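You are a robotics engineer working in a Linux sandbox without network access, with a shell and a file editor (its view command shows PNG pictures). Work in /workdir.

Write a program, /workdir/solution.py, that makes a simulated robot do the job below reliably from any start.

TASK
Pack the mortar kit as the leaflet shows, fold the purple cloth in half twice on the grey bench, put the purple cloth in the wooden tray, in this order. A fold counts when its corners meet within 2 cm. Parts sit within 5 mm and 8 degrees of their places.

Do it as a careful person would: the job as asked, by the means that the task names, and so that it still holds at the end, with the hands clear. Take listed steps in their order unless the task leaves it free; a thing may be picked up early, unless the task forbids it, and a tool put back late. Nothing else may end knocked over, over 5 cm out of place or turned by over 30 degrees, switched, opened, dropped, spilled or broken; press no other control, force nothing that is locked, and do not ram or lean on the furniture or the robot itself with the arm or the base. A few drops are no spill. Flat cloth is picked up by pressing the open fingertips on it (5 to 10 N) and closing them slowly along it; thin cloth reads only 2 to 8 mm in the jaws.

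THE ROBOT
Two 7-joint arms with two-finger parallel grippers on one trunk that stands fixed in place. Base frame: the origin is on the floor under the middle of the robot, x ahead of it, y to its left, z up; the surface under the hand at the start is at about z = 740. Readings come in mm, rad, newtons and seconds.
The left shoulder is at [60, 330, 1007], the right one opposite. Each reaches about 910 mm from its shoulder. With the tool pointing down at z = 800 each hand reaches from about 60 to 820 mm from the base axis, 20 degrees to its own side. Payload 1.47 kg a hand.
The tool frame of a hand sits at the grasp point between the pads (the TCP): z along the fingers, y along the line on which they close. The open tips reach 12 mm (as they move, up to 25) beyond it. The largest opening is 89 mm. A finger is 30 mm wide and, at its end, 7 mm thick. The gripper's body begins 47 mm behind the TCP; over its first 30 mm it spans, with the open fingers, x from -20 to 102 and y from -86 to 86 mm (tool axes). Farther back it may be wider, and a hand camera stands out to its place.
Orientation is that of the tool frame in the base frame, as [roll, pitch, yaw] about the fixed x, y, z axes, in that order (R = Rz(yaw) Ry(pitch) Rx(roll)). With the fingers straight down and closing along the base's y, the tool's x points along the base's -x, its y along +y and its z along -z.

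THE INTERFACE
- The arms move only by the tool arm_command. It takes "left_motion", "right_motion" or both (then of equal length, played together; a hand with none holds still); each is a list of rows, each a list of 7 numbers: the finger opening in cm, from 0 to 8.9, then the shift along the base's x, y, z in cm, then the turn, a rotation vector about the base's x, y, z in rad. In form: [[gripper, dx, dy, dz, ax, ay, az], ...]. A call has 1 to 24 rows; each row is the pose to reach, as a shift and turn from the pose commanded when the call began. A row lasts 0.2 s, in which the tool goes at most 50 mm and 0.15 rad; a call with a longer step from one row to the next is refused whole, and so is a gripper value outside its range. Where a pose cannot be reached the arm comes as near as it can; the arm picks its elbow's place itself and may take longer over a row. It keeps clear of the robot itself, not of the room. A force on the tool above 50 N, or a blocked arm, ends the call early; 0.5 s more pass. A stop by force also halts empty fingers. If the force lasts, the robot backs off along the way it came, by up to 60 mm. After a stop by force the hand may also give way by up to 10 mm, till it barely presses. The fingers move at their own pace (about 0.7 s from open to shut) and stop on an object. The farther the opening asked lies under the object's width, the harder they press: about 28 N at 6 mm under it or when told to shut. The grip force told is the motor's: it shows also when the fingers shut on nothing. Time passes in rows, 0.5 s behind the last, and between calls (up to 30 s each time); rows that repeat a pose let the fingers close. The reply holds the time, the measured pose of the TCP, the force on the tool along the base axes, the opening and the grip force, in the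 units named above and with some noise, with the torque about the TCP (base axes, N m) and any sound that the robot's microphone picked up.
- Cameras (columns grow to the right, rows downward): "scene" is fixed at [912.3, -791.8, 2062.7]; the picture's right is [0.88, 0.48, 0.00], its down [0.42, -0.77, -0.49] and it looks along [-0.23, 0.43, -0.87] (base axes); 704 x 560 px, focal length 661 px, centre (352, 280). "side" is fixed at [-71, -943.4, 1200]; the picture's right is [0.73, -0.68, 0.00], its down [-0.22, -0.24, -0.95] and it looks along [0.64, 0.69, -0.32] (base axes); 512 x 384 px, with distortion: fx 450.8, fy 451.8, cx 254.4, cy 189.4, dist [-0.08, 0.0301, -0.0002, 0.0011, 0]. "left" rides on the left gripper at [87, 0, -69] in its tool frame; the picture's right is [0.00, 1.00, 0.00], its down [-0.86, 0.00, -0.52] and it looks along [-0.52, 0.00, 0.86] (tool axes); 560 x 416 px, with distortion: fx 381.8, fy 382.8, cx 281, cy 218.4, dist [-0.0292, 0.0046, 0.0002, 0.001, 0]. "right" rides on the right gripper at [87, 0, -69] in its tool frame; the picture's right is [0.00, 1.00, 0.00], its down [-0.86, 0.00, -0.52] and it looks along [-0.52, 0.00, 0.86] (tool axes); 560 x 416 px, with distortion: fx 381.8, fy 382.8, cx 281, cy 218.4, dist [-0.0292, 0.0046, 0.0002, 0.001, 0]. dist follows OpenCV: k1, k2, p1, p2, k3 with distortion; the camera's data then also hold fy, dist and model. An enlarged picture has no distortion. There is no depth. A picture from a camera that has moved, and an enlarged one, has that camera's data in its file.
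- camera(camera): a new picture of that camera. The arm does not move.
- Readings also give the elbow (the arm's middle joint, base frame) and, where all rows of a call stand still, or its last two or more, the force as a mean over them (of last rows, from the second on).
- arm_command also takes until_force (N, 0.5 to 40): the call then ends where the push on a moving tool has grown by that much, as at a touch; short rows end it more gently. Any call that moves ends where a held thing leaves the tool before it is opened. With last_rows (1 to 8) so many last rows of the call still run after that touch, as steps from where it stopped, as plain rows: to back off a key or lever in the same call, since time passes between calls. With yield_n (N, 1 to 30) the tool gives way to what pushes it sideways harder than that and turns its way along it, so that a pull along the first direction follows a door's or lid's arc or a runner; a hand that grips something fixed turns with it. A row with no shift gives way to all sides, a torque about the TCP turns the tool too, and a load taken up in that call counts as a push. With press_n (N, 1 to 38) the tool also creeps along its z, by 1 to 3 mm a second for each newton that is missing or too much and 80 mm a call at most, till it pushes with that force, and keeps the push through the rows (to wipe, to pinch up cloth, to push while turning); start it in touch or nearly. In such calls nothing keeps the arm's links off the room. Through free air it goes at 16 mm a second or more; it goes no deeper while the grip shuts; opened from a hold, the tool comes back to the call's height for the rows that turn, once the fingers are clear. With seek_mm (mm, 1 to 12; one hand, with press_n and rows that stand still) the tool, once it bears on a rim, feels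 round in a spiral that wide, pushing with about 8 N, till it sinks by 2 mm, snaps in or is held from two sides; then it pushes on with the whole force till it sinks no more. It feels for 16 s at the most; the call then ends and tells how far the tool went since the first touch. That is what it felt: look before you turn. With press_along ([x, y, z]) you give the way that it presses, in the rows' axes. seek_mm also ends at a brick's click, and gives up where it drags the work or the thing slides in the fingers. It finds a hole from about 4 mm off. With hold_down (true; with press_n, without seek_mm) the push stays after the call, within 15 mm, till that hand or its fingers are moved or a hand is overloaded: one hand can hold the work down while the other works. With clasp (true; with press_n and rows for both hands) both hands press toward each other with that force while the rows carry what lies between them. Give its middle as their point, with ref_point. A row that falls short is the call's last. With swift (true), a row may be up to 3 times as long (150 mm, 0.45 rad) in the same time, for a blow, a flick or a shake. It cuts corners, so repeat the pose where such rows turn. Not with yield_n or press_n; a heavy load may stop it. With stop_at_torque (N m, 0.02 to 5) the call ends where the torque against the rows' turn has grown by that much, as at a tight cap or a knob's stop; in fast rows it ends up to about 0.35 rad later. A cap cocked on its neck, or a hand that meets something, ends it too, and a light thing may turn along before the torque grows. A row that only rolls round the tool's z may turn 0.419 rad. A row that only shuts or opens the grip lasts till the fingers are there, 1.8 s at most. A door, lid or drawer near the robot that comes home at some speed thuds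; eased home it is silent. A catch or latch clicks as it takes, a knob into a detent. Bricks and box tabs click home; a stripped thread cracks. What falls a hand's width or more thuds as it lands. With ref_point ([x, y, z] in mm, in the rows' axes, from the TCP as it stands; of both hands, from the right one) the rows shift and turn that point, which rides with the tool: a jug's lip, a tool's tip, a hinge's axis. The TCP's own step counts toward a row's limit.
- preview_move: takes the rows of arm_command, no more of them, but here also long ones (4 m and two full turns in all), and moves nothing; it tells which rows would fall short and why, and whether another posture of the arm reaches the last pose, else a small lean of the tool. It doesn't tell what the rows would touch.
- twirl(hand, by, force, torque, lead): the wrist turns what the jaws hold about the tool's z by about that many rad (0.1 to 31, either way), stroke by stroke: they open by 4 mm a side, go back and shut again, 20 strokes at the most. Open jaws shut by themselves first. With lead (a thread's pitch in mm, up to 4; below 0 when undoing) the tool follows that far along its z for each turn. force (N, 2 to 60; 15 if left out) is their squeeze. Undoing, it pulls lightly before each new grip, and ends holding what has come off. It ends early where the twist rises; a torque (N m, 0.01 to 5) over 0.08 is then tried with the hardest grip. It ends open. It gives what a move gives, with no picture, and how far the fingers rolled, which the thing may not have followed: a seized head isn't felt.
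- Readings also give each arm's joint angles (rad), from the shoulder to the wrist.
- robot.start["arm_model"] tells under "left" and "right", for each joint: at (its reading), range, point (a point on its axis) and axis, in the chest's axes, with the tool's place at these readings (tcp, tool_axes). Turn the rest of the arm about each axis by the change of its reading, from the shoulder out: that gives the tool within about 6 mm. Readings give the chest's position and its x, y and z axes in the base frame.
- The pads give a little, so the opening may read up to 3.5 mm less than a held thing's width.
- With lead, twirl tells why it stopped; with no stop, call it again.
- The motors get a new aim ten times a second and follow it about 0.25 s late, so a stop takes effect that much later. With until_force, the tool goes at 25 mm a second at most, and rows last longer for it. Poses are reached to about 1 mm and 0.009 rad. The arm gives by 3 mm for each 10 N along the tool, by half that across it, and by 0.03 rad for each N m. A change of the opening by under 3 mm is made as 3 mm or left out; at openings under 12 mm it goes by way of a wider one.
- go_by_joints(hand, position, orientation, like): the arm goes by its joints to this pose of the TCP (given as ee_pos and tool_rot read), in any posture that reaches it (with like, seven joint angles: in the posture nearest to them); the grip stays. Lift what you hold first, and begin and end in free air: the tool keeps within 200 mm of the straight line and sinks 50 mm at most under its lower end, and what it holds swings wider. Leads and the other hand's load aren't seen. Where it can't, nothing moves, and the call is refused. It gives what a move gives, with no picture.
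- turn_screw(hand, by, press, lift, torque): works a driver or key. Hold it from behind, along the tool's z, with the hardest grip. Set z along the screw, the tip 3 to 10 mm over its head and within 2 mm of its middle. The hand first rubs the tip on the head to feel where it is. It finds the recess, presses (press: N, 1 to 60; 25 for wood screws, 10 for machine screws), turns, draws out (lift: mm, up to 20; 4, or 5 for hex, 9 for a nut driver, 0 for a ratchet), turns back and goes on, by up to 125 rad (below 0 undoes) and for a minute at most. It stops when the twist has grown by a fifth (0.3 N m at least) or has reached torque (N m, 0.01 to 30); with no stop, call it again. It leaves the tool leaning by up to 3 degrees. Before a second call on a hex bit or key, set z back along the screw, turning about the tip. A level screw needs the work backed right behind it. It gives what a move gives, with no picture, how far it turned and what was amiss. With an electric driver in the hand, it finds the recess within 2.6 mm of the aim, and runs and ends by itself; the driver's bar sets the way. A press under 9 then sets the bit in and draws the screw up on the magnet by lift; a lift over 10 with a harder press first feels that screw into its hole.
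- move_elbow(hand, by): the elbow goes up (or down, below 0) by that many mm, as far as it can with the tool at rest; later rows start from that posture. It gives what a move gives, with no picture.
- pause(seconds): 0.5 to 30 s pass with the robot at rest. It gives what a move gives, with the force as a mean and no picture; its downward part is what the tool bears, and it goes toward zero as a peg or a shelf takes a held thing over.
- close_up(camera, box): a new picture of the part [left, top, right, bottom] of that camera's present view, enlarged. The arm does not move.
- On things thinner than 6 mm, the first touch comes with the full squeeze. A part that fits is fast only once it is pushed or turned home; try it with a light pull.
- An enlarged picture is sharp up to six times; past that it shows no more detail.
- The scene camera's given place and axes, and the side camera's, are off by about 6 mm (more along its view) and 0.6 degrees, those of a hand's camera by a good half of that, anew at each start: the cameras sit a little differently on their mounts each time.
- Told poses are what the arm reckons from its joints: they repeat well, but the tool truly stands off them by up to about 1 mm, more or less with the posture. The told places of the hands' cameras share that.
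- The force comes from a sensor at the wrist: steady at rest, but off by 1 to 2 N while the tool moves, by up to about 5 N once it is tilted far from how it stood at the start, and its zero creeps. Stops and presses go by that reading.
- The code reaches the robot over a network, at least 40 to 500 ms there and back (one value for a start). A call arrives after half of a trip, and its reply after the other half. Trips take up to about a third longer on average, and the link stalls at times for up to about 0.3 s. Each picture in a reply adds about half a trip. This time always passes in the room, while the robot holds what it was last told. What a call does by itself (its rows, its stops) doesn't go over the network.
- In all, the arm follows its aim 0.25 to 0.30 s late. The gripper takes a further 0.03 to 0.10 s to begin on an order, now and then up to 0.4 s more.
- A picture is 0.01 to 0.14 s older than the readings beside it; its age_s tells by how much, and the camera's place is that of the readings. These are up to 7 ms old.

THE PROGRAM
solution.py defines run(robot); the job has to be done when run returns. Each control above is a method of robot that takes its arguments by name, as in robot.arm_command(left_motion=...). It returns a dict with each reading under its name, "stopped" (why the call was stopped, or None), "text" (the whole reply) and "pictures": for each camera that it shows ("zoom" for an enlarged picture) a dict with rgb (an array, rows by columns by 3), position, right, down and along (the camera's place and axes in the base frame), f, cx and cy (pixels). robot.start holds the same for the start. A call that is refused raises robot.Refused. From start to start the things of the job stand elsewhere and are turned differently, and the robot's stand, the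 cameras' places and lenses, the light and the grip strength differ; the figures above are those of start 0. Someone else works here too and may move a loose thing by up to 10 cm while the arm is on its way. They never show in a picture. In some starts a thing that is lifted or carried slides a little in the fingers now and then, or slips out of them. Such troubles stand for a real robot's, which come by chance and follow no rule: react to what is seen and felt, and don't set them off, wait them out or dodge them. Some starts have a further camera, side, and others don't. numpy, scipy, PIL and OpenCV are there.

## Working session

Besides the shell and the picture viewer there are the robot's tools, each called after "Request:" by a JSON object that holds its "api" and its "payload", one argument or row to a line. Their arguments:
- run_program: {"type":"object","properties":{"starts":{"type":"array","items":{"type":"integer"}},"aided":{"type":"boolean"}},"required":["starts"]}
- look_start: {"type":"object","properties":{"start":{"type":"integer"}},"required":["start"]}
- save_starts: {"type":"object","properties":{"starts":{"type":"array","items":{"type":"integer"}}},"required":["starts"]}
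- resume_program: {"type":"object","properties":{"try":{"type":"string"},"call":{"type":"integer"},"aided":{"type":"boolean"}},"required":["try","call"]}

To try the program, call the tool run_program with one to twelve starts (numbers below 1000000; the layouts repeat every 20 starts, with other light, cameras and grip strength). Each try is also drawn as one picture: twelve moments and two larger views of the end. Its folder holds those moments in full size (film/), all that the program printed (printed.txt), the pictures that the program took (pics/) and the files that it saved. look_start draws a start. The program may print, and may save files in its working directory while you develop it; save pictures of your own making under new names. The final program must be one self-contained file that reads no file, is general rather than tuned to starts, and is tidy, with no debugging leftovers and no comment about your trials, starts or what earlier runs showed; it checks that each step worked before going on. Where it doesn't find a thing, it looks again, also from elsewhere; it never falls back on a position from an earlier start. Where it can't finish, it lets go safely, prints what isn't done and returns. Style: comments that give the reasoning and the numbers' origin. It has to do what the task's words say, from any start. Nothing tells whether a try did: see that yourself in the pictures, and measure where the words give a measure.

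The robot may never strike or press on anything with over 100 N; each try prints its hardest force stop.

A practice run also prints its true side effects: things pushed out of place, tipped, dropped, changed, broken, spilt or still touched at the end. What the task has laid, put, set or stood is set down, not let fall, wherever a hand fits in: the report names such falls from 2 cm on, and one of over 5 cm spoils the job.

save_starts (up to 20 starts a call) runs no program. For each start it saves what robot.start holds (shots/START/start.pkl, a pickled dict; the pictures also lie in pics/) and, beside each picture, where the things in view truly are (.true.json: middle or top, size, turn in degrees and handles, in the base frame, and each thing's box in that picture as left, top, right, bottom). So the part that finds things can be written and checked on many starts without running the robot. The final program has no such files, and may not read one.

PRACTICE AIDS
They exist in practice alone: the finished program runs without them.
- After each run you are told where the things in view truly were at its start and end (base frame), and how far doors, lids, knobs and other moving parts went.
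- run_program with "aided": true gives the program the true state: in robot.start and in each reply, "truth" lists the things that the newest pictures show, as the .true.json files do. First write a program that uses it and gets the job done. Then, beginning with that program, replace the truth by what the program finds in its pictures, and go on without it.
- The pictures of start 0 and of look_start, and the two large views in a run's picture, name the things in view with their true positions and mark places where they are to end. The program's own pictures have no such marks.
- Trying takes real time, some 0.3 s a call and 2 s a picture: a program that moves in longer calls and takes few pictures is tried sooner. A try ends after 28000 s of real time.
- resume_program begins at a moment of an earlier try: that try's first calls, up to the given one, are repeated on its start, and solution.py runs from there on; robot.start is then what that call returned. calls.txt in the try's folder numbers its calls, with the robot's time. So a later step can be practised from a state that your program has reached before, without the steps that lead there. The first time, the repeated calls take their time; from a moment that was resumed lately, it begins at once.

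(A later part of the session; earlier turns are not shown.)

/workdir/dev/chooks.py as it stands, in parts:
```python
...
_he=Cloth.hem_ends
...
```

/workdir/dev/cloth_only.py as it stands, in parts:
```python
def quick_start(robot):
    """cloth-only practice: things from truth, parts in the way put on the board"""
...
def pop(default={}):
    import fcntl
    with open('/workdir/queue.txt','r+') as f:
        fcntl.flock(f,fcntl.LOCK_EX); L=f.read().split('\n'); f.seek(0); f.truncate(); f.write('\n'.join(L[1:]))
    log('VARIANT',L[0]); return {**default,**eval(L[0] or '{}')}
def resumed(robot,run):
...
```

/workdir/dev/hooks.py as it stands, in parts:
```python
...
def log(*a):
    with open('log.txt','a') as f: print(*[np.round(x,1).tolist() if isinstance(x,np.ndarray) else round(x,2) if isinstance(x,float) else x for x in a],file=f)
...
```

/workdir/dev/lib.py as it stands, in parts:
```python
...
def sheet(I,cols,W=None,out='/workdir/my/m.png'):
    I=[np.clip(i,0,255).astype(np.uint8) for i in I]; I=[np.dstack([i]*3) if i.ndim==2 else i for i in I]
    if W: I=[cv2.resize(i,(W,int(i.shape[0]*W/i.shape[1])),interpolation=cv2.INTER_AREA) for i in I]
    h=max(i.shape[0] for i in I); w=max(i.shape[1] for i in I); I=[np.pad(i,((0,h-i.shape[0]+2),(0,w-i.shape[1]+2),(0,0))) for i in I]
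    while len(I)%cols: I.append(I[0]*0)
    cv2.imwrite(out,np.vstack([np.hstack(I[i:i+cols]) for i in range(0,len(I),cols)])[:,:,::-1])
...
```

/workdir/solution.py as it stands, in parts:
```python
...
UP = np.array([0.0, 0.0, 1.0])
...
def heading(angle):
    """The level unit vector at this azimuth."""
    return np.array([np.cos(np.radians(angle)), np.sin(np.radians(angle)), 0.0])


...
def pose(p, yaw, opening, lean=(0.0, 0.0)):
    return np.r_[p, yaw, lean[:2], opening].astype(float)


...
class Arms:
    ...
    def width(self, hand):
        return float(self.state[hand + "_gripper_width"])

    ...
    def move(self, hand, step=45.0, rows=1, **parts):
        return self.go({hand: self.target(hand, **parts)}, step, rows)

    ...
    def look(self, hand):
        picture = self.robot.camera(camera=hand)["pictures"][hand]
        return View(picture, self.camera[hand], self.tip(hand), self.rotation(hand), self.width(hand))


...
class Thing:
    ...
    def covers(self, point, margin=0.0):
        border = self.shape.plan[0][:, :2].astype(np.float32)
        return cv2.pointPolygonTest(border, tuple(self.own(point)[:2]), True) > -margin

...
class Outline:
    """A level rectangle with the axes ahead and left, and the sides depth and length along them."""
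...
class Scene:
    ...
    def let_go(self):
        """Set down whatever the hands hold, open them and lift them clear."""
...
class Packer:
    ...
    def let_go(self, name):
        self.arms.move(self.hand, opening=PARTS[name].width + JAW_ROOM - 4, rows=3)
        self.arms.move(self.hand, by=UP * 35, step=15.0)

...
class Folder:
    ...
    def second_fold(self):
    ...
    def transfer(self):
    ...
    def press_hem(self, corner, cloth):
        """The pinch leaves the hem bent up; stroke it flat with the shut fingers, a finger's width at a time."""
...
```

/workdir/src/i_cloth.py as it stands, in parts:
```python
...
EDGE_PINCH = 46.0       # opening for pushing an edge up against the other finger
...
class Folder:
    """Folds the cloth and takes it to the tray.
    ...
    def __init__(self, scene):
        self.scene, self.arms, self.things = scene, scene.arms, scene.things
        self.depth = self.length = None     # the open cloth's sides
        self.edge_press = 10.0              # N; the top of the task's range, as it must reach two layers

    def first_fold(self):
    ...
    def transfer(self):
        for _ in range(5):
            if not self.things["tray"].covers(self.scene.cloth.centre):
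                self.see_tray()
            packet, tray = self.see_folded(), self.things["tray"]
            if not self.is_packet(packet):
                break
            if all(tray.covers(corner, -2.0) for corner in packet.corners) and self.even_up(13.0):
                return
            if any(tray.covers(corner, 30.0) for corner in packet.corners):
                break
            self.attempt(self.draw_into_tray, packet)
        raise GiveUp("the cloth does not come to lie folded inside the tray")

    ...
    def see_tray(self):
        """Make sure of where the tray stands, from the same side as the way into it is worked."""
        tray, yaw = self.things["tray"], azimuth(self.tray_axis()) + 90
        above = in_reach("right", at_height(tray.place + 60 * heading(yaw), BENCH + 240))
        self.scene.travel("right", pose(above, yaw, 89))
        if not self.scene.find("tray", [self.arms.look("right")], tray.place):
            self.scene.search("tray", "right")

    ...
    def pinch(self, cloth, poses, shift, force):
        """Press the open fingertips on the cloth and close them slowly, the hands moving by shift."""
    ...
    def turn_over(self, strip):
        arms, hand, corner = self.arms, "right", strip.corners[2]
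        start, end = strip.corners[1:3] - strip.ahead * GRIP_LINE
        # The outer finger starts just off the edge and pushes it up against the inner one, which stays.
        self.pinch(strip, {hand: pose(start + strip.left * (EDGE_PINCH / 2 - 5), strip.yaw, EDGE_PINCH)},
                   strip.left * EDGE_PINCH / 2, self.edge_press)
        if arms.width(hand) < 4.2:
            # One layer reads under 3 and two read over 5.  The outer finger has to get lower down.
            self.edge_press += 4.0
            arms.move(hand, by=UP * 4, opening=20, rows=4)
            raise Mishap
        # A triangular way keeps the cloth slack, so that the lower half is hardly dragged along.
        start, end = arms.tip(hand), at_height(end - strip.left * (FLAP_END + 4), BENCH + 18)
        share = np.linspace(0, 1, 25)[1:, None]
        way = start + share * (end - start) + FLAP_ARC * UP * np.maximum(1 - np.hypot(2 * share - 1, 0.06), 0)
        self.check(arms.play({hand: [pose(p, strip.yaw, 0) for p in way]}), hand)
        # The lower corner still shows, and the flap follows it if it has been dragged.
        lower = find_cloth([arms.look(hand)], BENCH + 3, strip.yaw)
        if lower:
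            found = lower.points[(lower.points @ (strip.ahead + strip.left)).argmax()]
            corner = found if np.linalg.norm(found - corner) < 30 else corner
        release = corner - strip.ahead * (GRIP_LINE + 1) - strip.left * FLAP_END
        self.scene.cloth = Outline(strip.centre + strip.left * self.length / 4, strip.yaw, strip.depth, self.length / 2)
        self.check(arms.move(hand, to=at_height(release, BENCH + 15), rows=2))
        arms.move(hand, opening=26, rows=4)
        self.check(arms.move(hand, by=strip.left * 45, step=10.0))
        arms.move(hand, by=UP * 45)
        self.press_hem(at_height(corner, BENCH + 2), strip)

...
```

Request:
{"api": "resume_program", "payload": {
  "try": "065_start107",
  "call": 68,
  "aided": true
}}

```text
start 107: the program ran to its end; ended at 220 s after 53 calls; force stops 0; side effects: none; picture: runs/071_start107/film.png
truly, at the start (base frame, mm): brass mortar middle [309.0, 228.0, 762.0], turned 92.0 degrees; cup sieve middle [442.0, 260.0, 754.0], turned 84.0 degrees; knobbed cover middle [431.0, 102.0, 754.0], turned -87.0 degrees; brass pestle middle [436.0, 386.0, 751.0], turned 132.0 degrees; small brush middle [330.0, 129.0, 747.0], turned 37.0 degrees; powder scoop middle [330.0, -78.0, 748.0], turned 135.0 degrees; purple cloth middle [565.0, -119.0, 741.0], its own corners [[407.0, -295.0, 741.0], [689.0, -313.0, 741.0], [717.0, 50.0, 741.0], [434.0, 67.0, 741.0]], 100% lying open; grey bench top [620.0, -100.0, 740.0], turned -90.0 degrees; wipe tray top [501.0, -491.0, 745.0], turned -64.0 degrees; kit board middle [587.0, 228.0, 754.0], turned -90.0 degrees
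truly, at the end (base frame, mm): brass mortar middle [309.0, 228.0, 762.0], turned 92.0 degrees; cup sieve middle [442.0, 260.0, 754.0], turned 84.0 degrees; knobbed cover middle [584.0, 214.0, 781.0], turned -119.0 degrees; brass pestle middle [436.0, 386.0, 751.0], turned 132.0 degrees; small brush middle [477.0, 268.0, 775.0], turned -91.0 degrees; powder scoop middle [527.0, 209.0, 776.0], turned 90.0 degrees; purple cloth middle [506.0, -487.0, 750.0], its own corners [[532.0, -382.0, 756.0], [531.0, -382.0, 753.0], [535.0, -380.0, 748.0], [536.0, -385.0, 746.0]], 27% lying open; grey bench top [620.0, -100.0, 740.0], turned -90.0 degrees; wipe tray top [501.0, -491.0, 745.0], turned -64.0 degrees; wooden tray middle [501.0, -491.0, 755.0], turned -64.0 degrees; kit board middle [587.0, 228.0, 754.0], turned -90.0 degrees
```

```bash
cd /workdir; cut -c1-150 runs/071_start107/log.txt
```

```text
132 see seen [412.5, -118.2] yaw 0.0 size 143 366 sq 0.95 gaps [1, 6, 1] [3, 5, 2] err [[0, 0], [0, 4]]
   has_moved False 1.41
   touch [420.9, -286.4, 741.1] True
142 pinch [7.7]
172 see seen [411.8, -26.2] yaw -0.16 size 147 181 sq 0.92 SPREAD 14 [[-3, 8, 11], [-3, 10, 7], [3, 4, 2]] err [-3.3, 4.5] nose -179.71
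   hem_ends 18 exposure 1.5
174 even_up True
179 find tray err [0.7, -0.9, 0.0] 0.19 z 740.0 tilt 0 score 0.63
183 see seen [411.5, -26.0] yaw 0.0 size 146 182 sq 0.92 SPREAD 14 [[-3, 8, 11], [-3, 10, 7], [3, 4, 2]] err [-4.2, 6.5] nose -179.74
   has_moved False 6.0
   touch [418.9, -40.4, 744.2] True
   touch [418.8, -121.9, 755.8] True
203 nip 10.8 [0.2, 0.3, -0.0, 2.5, 1.5, 0.9, -1.1]
218 see seen [501.2, -489.8] yaw 21.36 size 144 180 sq 0.92 SPREAD 11 [[-3, 4, 10], [-4, 5, 7], [1, 5, 2]] err [0.9, 1.0] nose -181.12
   hem_ends 18 exposure 2.5
220 even_up True
```

```bash
cd /workdir && cat > dev/h7.py <<'E'
def run(robot):
    f=resumed(robot,'065_start107'); arms=f.arms
    arms.move('right', by=UP * 4, opening=20, rows=4); f.scene.let_go(); f.edge_press=14.
    f.second_fold(); f.transfer()
E
cat src/*.py dev/hooks.py dev/chooks.py dev/cloth_only.py dev/h7.py > solution.py
```

```text
(no output)
```

Request:
{"api": "resume_program", "payload": {
  "try": "065_start107",
  "call": 74,
  "aided": true
}}

```text
start 107: the program crashed; ended at 197 s after 35 calls; force stops 0; side effects: none; picture: runs/072_start107/film.png
truly, at the start (base frame, mm): brass mortar middle [309.0, 228.0, 762.0], turned 92.0 degrees; cup sieve middle [442.0, 260.0, 754.0], turned 84.0 degrees; knobbed cover middle [431.0, 102.0, 754.0], turned -87.0 degrees; brass pestle middle [436.0, 386.0, 751.0], turned 132.0 degrees; small brush middle [330.0, 129.0, 747.0], turned 37.0 degrees; powder scoop middle [330.0, -78.0, 748.0], turned 135.0 degrees; purple cloth middle [565.0, -119.0, 741.0], its own corners [[407.0, -295.0, 741.0], [689.0, -313.0, 741.0], [717.0, 50.0, 741.0], [434.0, 67.0, 741.0]], 100% lying open; grey bench top [620.0, -100.0, 740.0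], turned -90.0 degrees; wipe tray top [501.0, -491.0, 745.0], turned -64.0 degrees; kit board middle [587.0, 228.0, 754.0], turned -90.0 degrees
truly, at the end (base frame, mm): brass mortar middle [309.0, 228.0, 762.0], turned 92.0 degrees; cup sieve middle [442.0, 260.0, 754.0], turned 84.0 degrees; knobbed cover middle [584.0, 214.0, 781.0], turned -119.0 degrees; brass pestle middle [436.0, 386.0, 751.0], turned 132.0 degrees; small brush middle [477.0, 268.0, 775.0], turned -91.0 degrees; powder scoop middle [527.0, 209.0, 776.0], turned 90.0 degrees; purple cloth middle [421.0, -131.0, 744.0], its own corners [[471.0, -306.0, 742.0], [467.0, -308.0, 743.0], [492.0, 40.0, 743.0], [486.0, 39.0, 741.0]], 48% lying open; grey bench top [620.0, -100.0, 740.0], turned -90.0 degrees; wipe tray top [501.0, -491.0, 745.0], turned -64.0 degrees; kit board middle [587.0, 228.0, 754.0], turned -90.0 degrees
Traceback (most recent call last):
  File "solution.py", line 1676, in run
    f.second_fold(); f.transfer()
    ~~~~~~~~~~~~~^^
  File "solution.py", line 1245, in second_fold
    raise GiveUp("the corners do not meet in the second fold")
<run_path>.GiveUp: the corners do not meet in the second fold
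```

```bash
cd /workdir; cut -c1-150 runs/072_start107/log.txt; cat runs/072_start107/printed.txt
```

```text
144 let_go
148 see seen [413.5, -118.8] yaw -0.16 size 139 364 sq 0.94 gaps [-4, 8, 2] [3, 4, 2] err [[3, -2], [0, 3]]
   has_moved False 4.0
   touch [415.9, -287.5, 741.0] True
157 pinch [2.9]
161 let_go
163 see seen [413.0, -123.0] yaw -0.95 size 136 360 sq 0.92 gaps [2, -2, 1] [4, 4, 2] err [[-1, -3], [1, 1]]
   has_moved False 4.0
   touch [411.1, -292.6, 741.3] True
174 pinch [3.3]
177 let_go
179 see seen [412.5, -127.0] yaw -1.61 size 136 355 sq 0.91 gaps [-1, -4, 2] [4, 2, 2] err [[0, -2], [2, 1]]
   has_moved False 6.0
   touch [407.8, -295.7, 741.5] True
188 pinch [3.3]
   touch [411.9, -271.9, 742.5] True
194 let_go
196 see seen [413.5, -122.8] yaw -1.7 size 135 338 sq 0.89 gaps [-4, -2, 1] [6, 1, 2] err [[1, 1], [2, 0]]
Traceback (most recent call last):
  File "solution.py", line 1676, in run
    f.second_fold(); f.transfer()
    ~~~~~~~~~~~~~^^
  File "solution.py", line 1245, in second_fold
    raise GiveUp("the corners do not meet in the second fold")
<run_path>.GiveUp: the corners do not meet in the second fold
```

```bash
cd /workdir && python3 - <<'E'
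exec(open('/workdir/dev/lib.py').read())
fs=sorted(glob.glob('/workdir/runs/072_start107/v*.png'))
sheet([cv2.imread(f)[:,:,::-1] for f in fs if 'genexpr' in f]+[cv2.imread(fs[-1])[:,:,::-1]],2,W=480)
E
```

```text
(no output)
```

View /workdir/my/m.png

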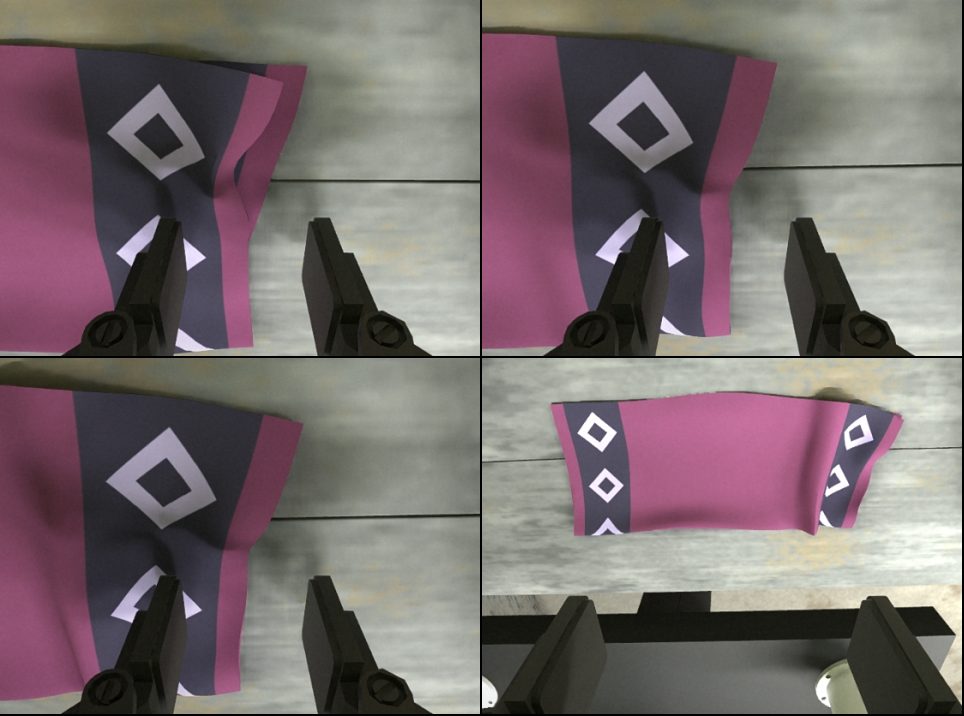

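```bash
cd /workdir; python3 - <<'E'
exec(open('/workdir/dev/lib.py').read())
sheet([cv2.imread(glob.glob(f'/workdir/runs/{r}_start107/v*lifted.png')[0])[:,:,::-1] for r in ('067','068','069','070')],2,W=480)
E
```

```text
(no output)
```

View /workdir/my/m.png

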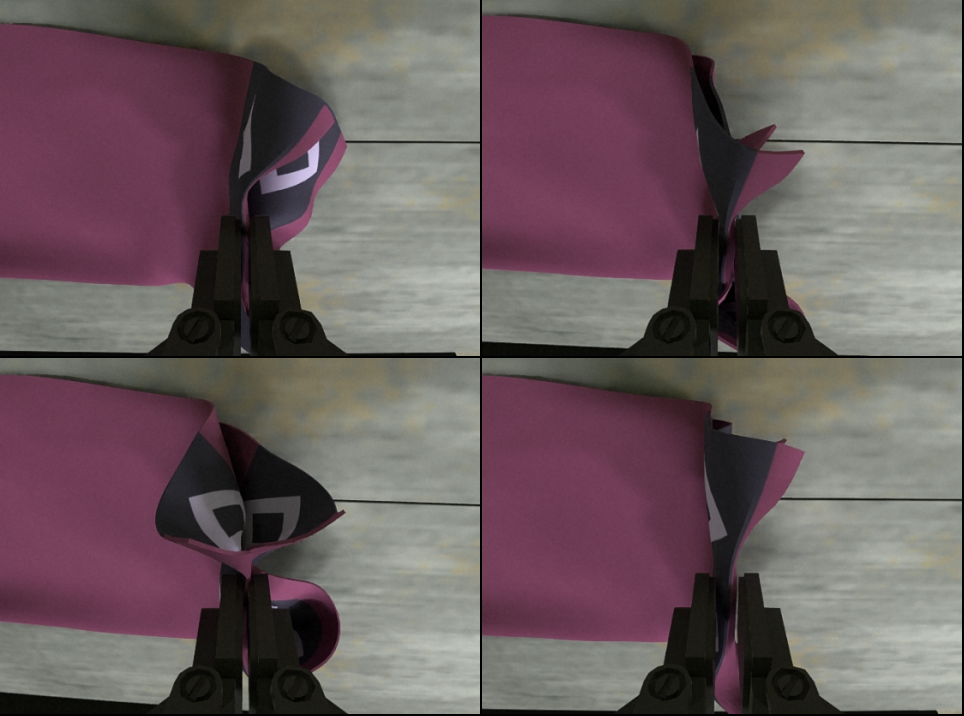

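```bash
cd /workdir && cat > dev/h7.py <<'E'
def run(robot):
    V=pop(dict(F=10.,out=5,W=46.,lean=0,sweep=0))
    f=resumed(robot,'065_start107'); arms=f.arms; hand='right'
    arms.move('right', by=UP * 3-heading(90)*13, opening=26, rows=4); arms.move(hand,by=UP*10)
    if V['sweep']:
        ref=Outline(np.zeros(3),0,1,1); ref.left=-ref.left; f.press_hem(np.array([484,-299,742.]),ref)
    f.scene.let_go(); f.edge_press=V['F']
    w=arms.width; arms.width=lambda h:(max(w(h),4.3) if sys._getframe(1).f_code.co_name=='turn_over' else w(h))
    f.second_fold()
import sys
E
cat src/*.py dev/hooks.py dev/chooks.py dev/cloth_only.py dev/h7.py > solution.py
cat > queue.txt <<'E'
dict(F=10.)
dict(F=14.)
dict(F=10.,sweep=1)
E
```

```text
(no output)
```

Request:
{"api": "resume_program", "payload": {
  "try": "065_start107",
  "call": 74,
  "aided": true
}}

```text
start 107: the program ran to its end; ended at 190 s after 32 calls; force stops 0; side effects: none; picture: runs/073_start107/film.png
truly, at the start (base frame, mm): brass mortar middle [309.0, 228.0, 762.0], turned 92.0 degrees; cup sieve middle [442.0, 260.0, 754.0], turned 84.0 degrees; knobbed cover middle [431.0, 102.0, 754.0], turned -87.0 degrees; brass pestle middle [436.0, 386.0, 751.0], turned 132.0 degrees; small brush middle [330.0, 129.0, 747.0], turned 37.0 degrees; powder scoop middle [330.0, -78.0, 748.0], turned 135.0 degrees; purple cloth middle [565.0, -119.0, 741.0], its own corners [[407.0, -295.0, 741.0], [689.0, -313.0, 741.0], [717.0, 50.0, 741.0], [434.0, 67.0, 741.0]], 100% lying open; grey bench top [620.0, -100.0, 740.0], turned -90.0 degrees; wipe tray top [501.0, -491.0, 745.0], turned -64.0 degrees; kit board middle [587.0, 228.0, 754.0], turned -90.0 degrees
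truly, at the end (base frame, mm): brass mortar middle [309.0, 228.0, 762.0], turned 92.0 degrees; cup sieve middle [442.0, 260.0, 754.0], turned 84.0 degrees; knobbed cover middle [584.0, 214.0, 781.0], turned -119.0 degrees; brass pestle middle [436.0, 386.0, 751.0], turned 132.0 degrees; small brush middle [477.0, 268.0, 775.0], turned -91.0 degrees; powder scoop middle [527.0, 209.0, 776.0], turned 90.0 degrees; purple cloth middle [422.0, -22.0, 746.0], its own corners [[485.0, 76.0, 747.0], [475.0, 55.0, 746.0], [487.0, 61.0, 743.0], [484.0, 57.0, 741.0]], 27% lying open; grey bench top [620.0, -100.0, 740.0], turned -90.0 degrees; wipe tray top [501.0, -491.0, 745.0], turned -64.0 degrees; kit board middle [587.0, 228.0, 754.0], turned -90.0 degrees; kit leaflet middle [836.0, 179.0, 873.0], turned -87.0 degrees
```

Request:
{"api": "resume_program", "payload": {
  "try": "065_start107",
  "call": 74,
  "aided": true
}}

```text
start 107: the program ran to its end; ended at 192 s after 32 calls; force stops 0; side effects: none; picture: runs/074_start107/film.png
truly, at the start (base frame, mm): brass mortar middle [309.0, 228.0, 762.0], turned 92.0 degrees; cup sieve middle [442.0, 260.0, 754.0], turned 84.0 degrees; knobbed cover middle [431.0, 102.0, 754.0], turned -87.0 degrees; brass pestle middle [436.0, 386.0, 751.0], turned 132.0 degrees; small brush middle [330.0, 129.0, 747.0], turned 37.0 degrees; powder scoop middle [330.0, -78.0, 748.0], turned 135.0 degrees; purple cloth middle [565.0, -119.0, 741.0], its own corners [[407.0, -295.0, 741.0], [689.0, -313.0, 741.0], [717.0, 50.0, 741.0], [434.0, 67.0, 741.0]], 100% lying open; grey bench top [620.0, -100.0, 740.0], turned -90.0 degrees; wipe tray top [501.0, -491.0, 745.0], turned -64.0 degrees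; kit board middle [587.0, 228.0, 754.0], turned -90.0 degrees
truly, at the end (base frame, mm): brass mortar middle [309.0, 228.0, 762.0], turned 92.0 degrees; cup sieve middle [442.0, 260.0, 754.0], turned 84.0 degrees; knobbed cover middle [584.0, 214.0, 781.0], turned -119.0 degrees; brass pestle middle [436.0, 386.0, 751.0], turned 132.0 degrees; small brush middle [477.0, 268.0, 775.0], turned -91.0 degrees; powder scoop middle [527.0, 209.0, 776.0], turned 90.0 degrees; purple cloth middle [423.0, -27.0, 745.0], its own corners [[490.0, 62.0, 747.0], [487.0, 63.0, 746.0], [493.0, 57.0, 743.0], [489.0, 53.0, 741.0]], 26% lying open; grey bench top [620.0, -100.0, 740.0], turned -90.0 degrees; wipe tray top [501.0, -491.0, 745.0], turned -64.0 degrees; kit board middle [587.0, 228.0, 754.0], turned -90.0 degrees; kit leaflet middle [836.0, 179.0, 873.0], turned -87.0 degrees
```

Request:
{"api": "resume_program", "payload": {
  "try": "065_start107",
  "call": 74,
  "aided": true
}}

```text
start 107: the program ran to its end; ended at 220 s after 50 calls; force stops 0; side effects: none; picture: runs/075_start107/film.png
truly, at the start (base frame, mm): brass mortar middle [309.0, 228.0, 762.0], turned 92.0 degrees; cup sieve middle [442.0, 260.0, 754.0], turned 84.0 degrees; knobbed cover middle [431.0, 102.0, 754.0], turned -87.0 degrees; brass pestle middle [436.0, 386.0, 751.0], turned 132.0 degrees; small brush middle [330.0, 129.0, 747.0], turned 37.0 degrees; powder scoop middle [330.0, -78.0, 748.0], turned 135.0 degrees; purple cloth middle [565.0, -119.0, 741.0], its own corners [[407.0, -295.0, 741.0], [689.0, -313.0, 741.0], [717.0, 50.0, 741.0], [434.0, 67.0, 741.0]], 100% lying open; grey bench top [620.0, -100.0, 740.0], turned -90.0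 degrees; wipe tray top [501.0, -491.0, 745.0], turned -64.0 degrees; kit board middle [587.0, 228.0, 754.0], turned -90.0 degrees
truly, at the end (base frame, mm): brass mortar middle [309.0, 228.0, 762.0], turned 92.0 degrees; cup sieve middle [442.0, 260.0, 754.0], turned 84.0 degrees; knobbed cover middle [584.0, 214.0, 781.0], turned -119.0 degrees; brass pestle middle [436.0, 386.0, 751.0], turned 132.0 degrees; small brush middle [477.0, 268.0, 775.0], turned -91.0 degrees; powder scoop middle [527.0, 209.0, 776.0], turned 90.0 degrees; purple cloth middle [427.0, -40.0, 746.0], its own corners [[488.0, 50.0, 752.0], [480.0, 54.0, 747.0], [494.0, 46.0, 743.0], [487.0, 46.0, 741.0]], 26% lying open; grey bench top [620.0, -100.0, 740.0], turned -90.0 degrees; wipe tray top [501.0, -491.0, 745.0], turned -64.0 degrees; kit board middle [587.0, 228.0, 754.0], turned -90.0 degrees; kit leaflet middle [836.0, 179.0, 873.0], turned -87.0 degrees
```

```bash
cd /workdir; for r in 073 074 075; do cut -c1-150 runs/${r}_start107/log.txt; done
```

```text
VARIANT dict(F=10.)
145 let_go
150 see seen [413.2, -120.0] yaw -0.08 size 140 366 sq 0.95 gaps [-4, 6, 3] [3, 4, 2] err [[2, -2], [0, 3]]
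   has_moved False 4.0
   touch [416.0, -288.9, 740.8] True
159 pinch [3.3]
187 see seen [418.0, -20.2] yaw 3.49 size 144 181 sq 0.95 SPREAD 23 [[2, 19, 6], [-9, -1, 5], [3, 4, 2]] err [1.2, 15.7] nose -173.51
   hem_ends 18 exposure 0.0
190 even_up True
VARIANT dict(F=14.)
145 let_go
149 see seen [413.5, -119.5] yaw 0.0 size 139 365 sq 0.94 gaps [-4, 5, 3] [3, 4, 2] err [[2, -2], [0, 3]]
   has_moved False 4.0
   touch [417.0, -287.7, 741.0] True
159 pinch [3.5]
189 see seen [416.5, -26.5] yaw -1.26 size 147 182 sq 0.94 SPREAD 11 [[1, 9, 6], [-2, 10, 5], [4, 4, 2]] err [-0.8, 3.2] nose -181.0
   hem_ends 18 exposure 0.0
192 even_up True
VARIANT dict(F=10.,sweep=1)
159 let_go
164 see seen [416.0, -136.8] yaw -1.74 size 140 362 sq 0.94 gaps [-14, -3, 2] [7, -1, 2] err [[7, 2], [2, 0]]
   has_moved False 4.0
   touch [415.6, -301.8, 741.0] True
173 pinch [3.5]
202 see seen [421.5, -40.0] yaw 0.97 size 146 178 sq 0.91 SPREAD 17 [[-1, -4, 9], [-7, 7, 8], [7, 0, 2]] err [7.2, -1.9] nose -180.85
   hem_ends 18 exposure 11.0
   hem_ends 50 exposure 12.0
   touch [444.7, 20.9, 744.8] True
217 see seen [421.5, -37.0] yaw 1.95 size 146 176 sq 0.9 SPREAD 17 [[1, 4, 11], [-7, 8, 6], [7, 0, 2]] err [4.7, -2.2] nose -178.3
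   hem_ends 18 exposure 3.5
219 even_up True
```

```bash
cd /workdir && python3 - <<'E'
p='src/i_cloth.py'; s=open(p).read()
old=s[s.index("        # The outer finger starts just off the edge"):s.index("        # A triangular way keeps")]
new='''        # The outer finger starts just off the edge and pushes it up against the inner one, which stays.
        self.pinch(strip, {hand: pose(start + strip.left * (EDGE_PINCH / 2 - 5), strip.yaw, EDGE_PINCH)},
                   strip.left * EDGE_PINCH / 2, 14.0 if self.hem_raised else 10.0)
        if arms.width(hand) < 4.2 and not self.hem_raised:
            # Two layers, each doubled, read over 5.  A harder press gets the outer finger down to
            # the lower one; the raised hem then stands undoubled in the jaws and reads thin again.
            self.hem_raised = True
            arms.move(hand, by=UP * 3 - strip.left * 13, opening=26, rows=4)
            raise Mishap
'''
s=s.replace(old,new)
s=s.replace("""        self.edge_press = 10.0              # N; the top of the task's range, as it must reach two layers
""","""        self.hem_raised = False             # whether the flap has been pinched in vain
""")
s=s.replace("""            if not self.things["tray"].covers(self.scene.cloth.centre):
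                self.see_tray()
""","""            self.see_tray()
""")
open(p,'w').write(s)
E
cat > dev/h5.py <<'E'
def run(robot):
    V=pop(); globals().update(V)
    f=Folder(quick_start(robot)); f.first_fold(); f.second_fold(); f.transfer()
E
cat >> dev/chooks.py <<'E'
_eu=Folder.even_up
def eu(self,allowed):
    v=self.arms.look('right','near'); r=_he(self.scene.cloth,v,100); log('   near exposure',float(r[1]-r[0])); return _eu(self,allowed)
Folder.even_up=eu
E
cat src/*.py dev/hooks.py dev/chooks.py dev/cloth_only.py dev/h5.py > solution.py; : > queue.txt; cat my/cl.sh
```

```text
#!/bin/bash
# compact cloth log of a run
for d in /workdir/runs/$1_start*; do echo "== ${d##*start} $(grep -cE 'STOP' $d/log.txt) stops, $(grep -cE 'NONE|NOT FOUND|seated False' $d/log.txt) misses; moved $(grep has_moved $d/log.txt | awk '{printf "%.0f ", $3}') exp $(grep 'hem_ends 18' $d/log.txt | awk '{printf "%s ", $4}') nip $(grep ' nip ' $d/log.txt | awk '{printf "%s ", $3}') slow $(grep SLOW $d/log.txt | awk '{printf "%s:%s ", $2,$3}')"; grep SPREAD $d/log.txt | sed -E 's/.*size ([0-9]+ [0-9]+).*SPREAD ([0-9]+ \[\[.*\]\]).*/   \1 S\2/' | tr -d ',' | uniq; done
```

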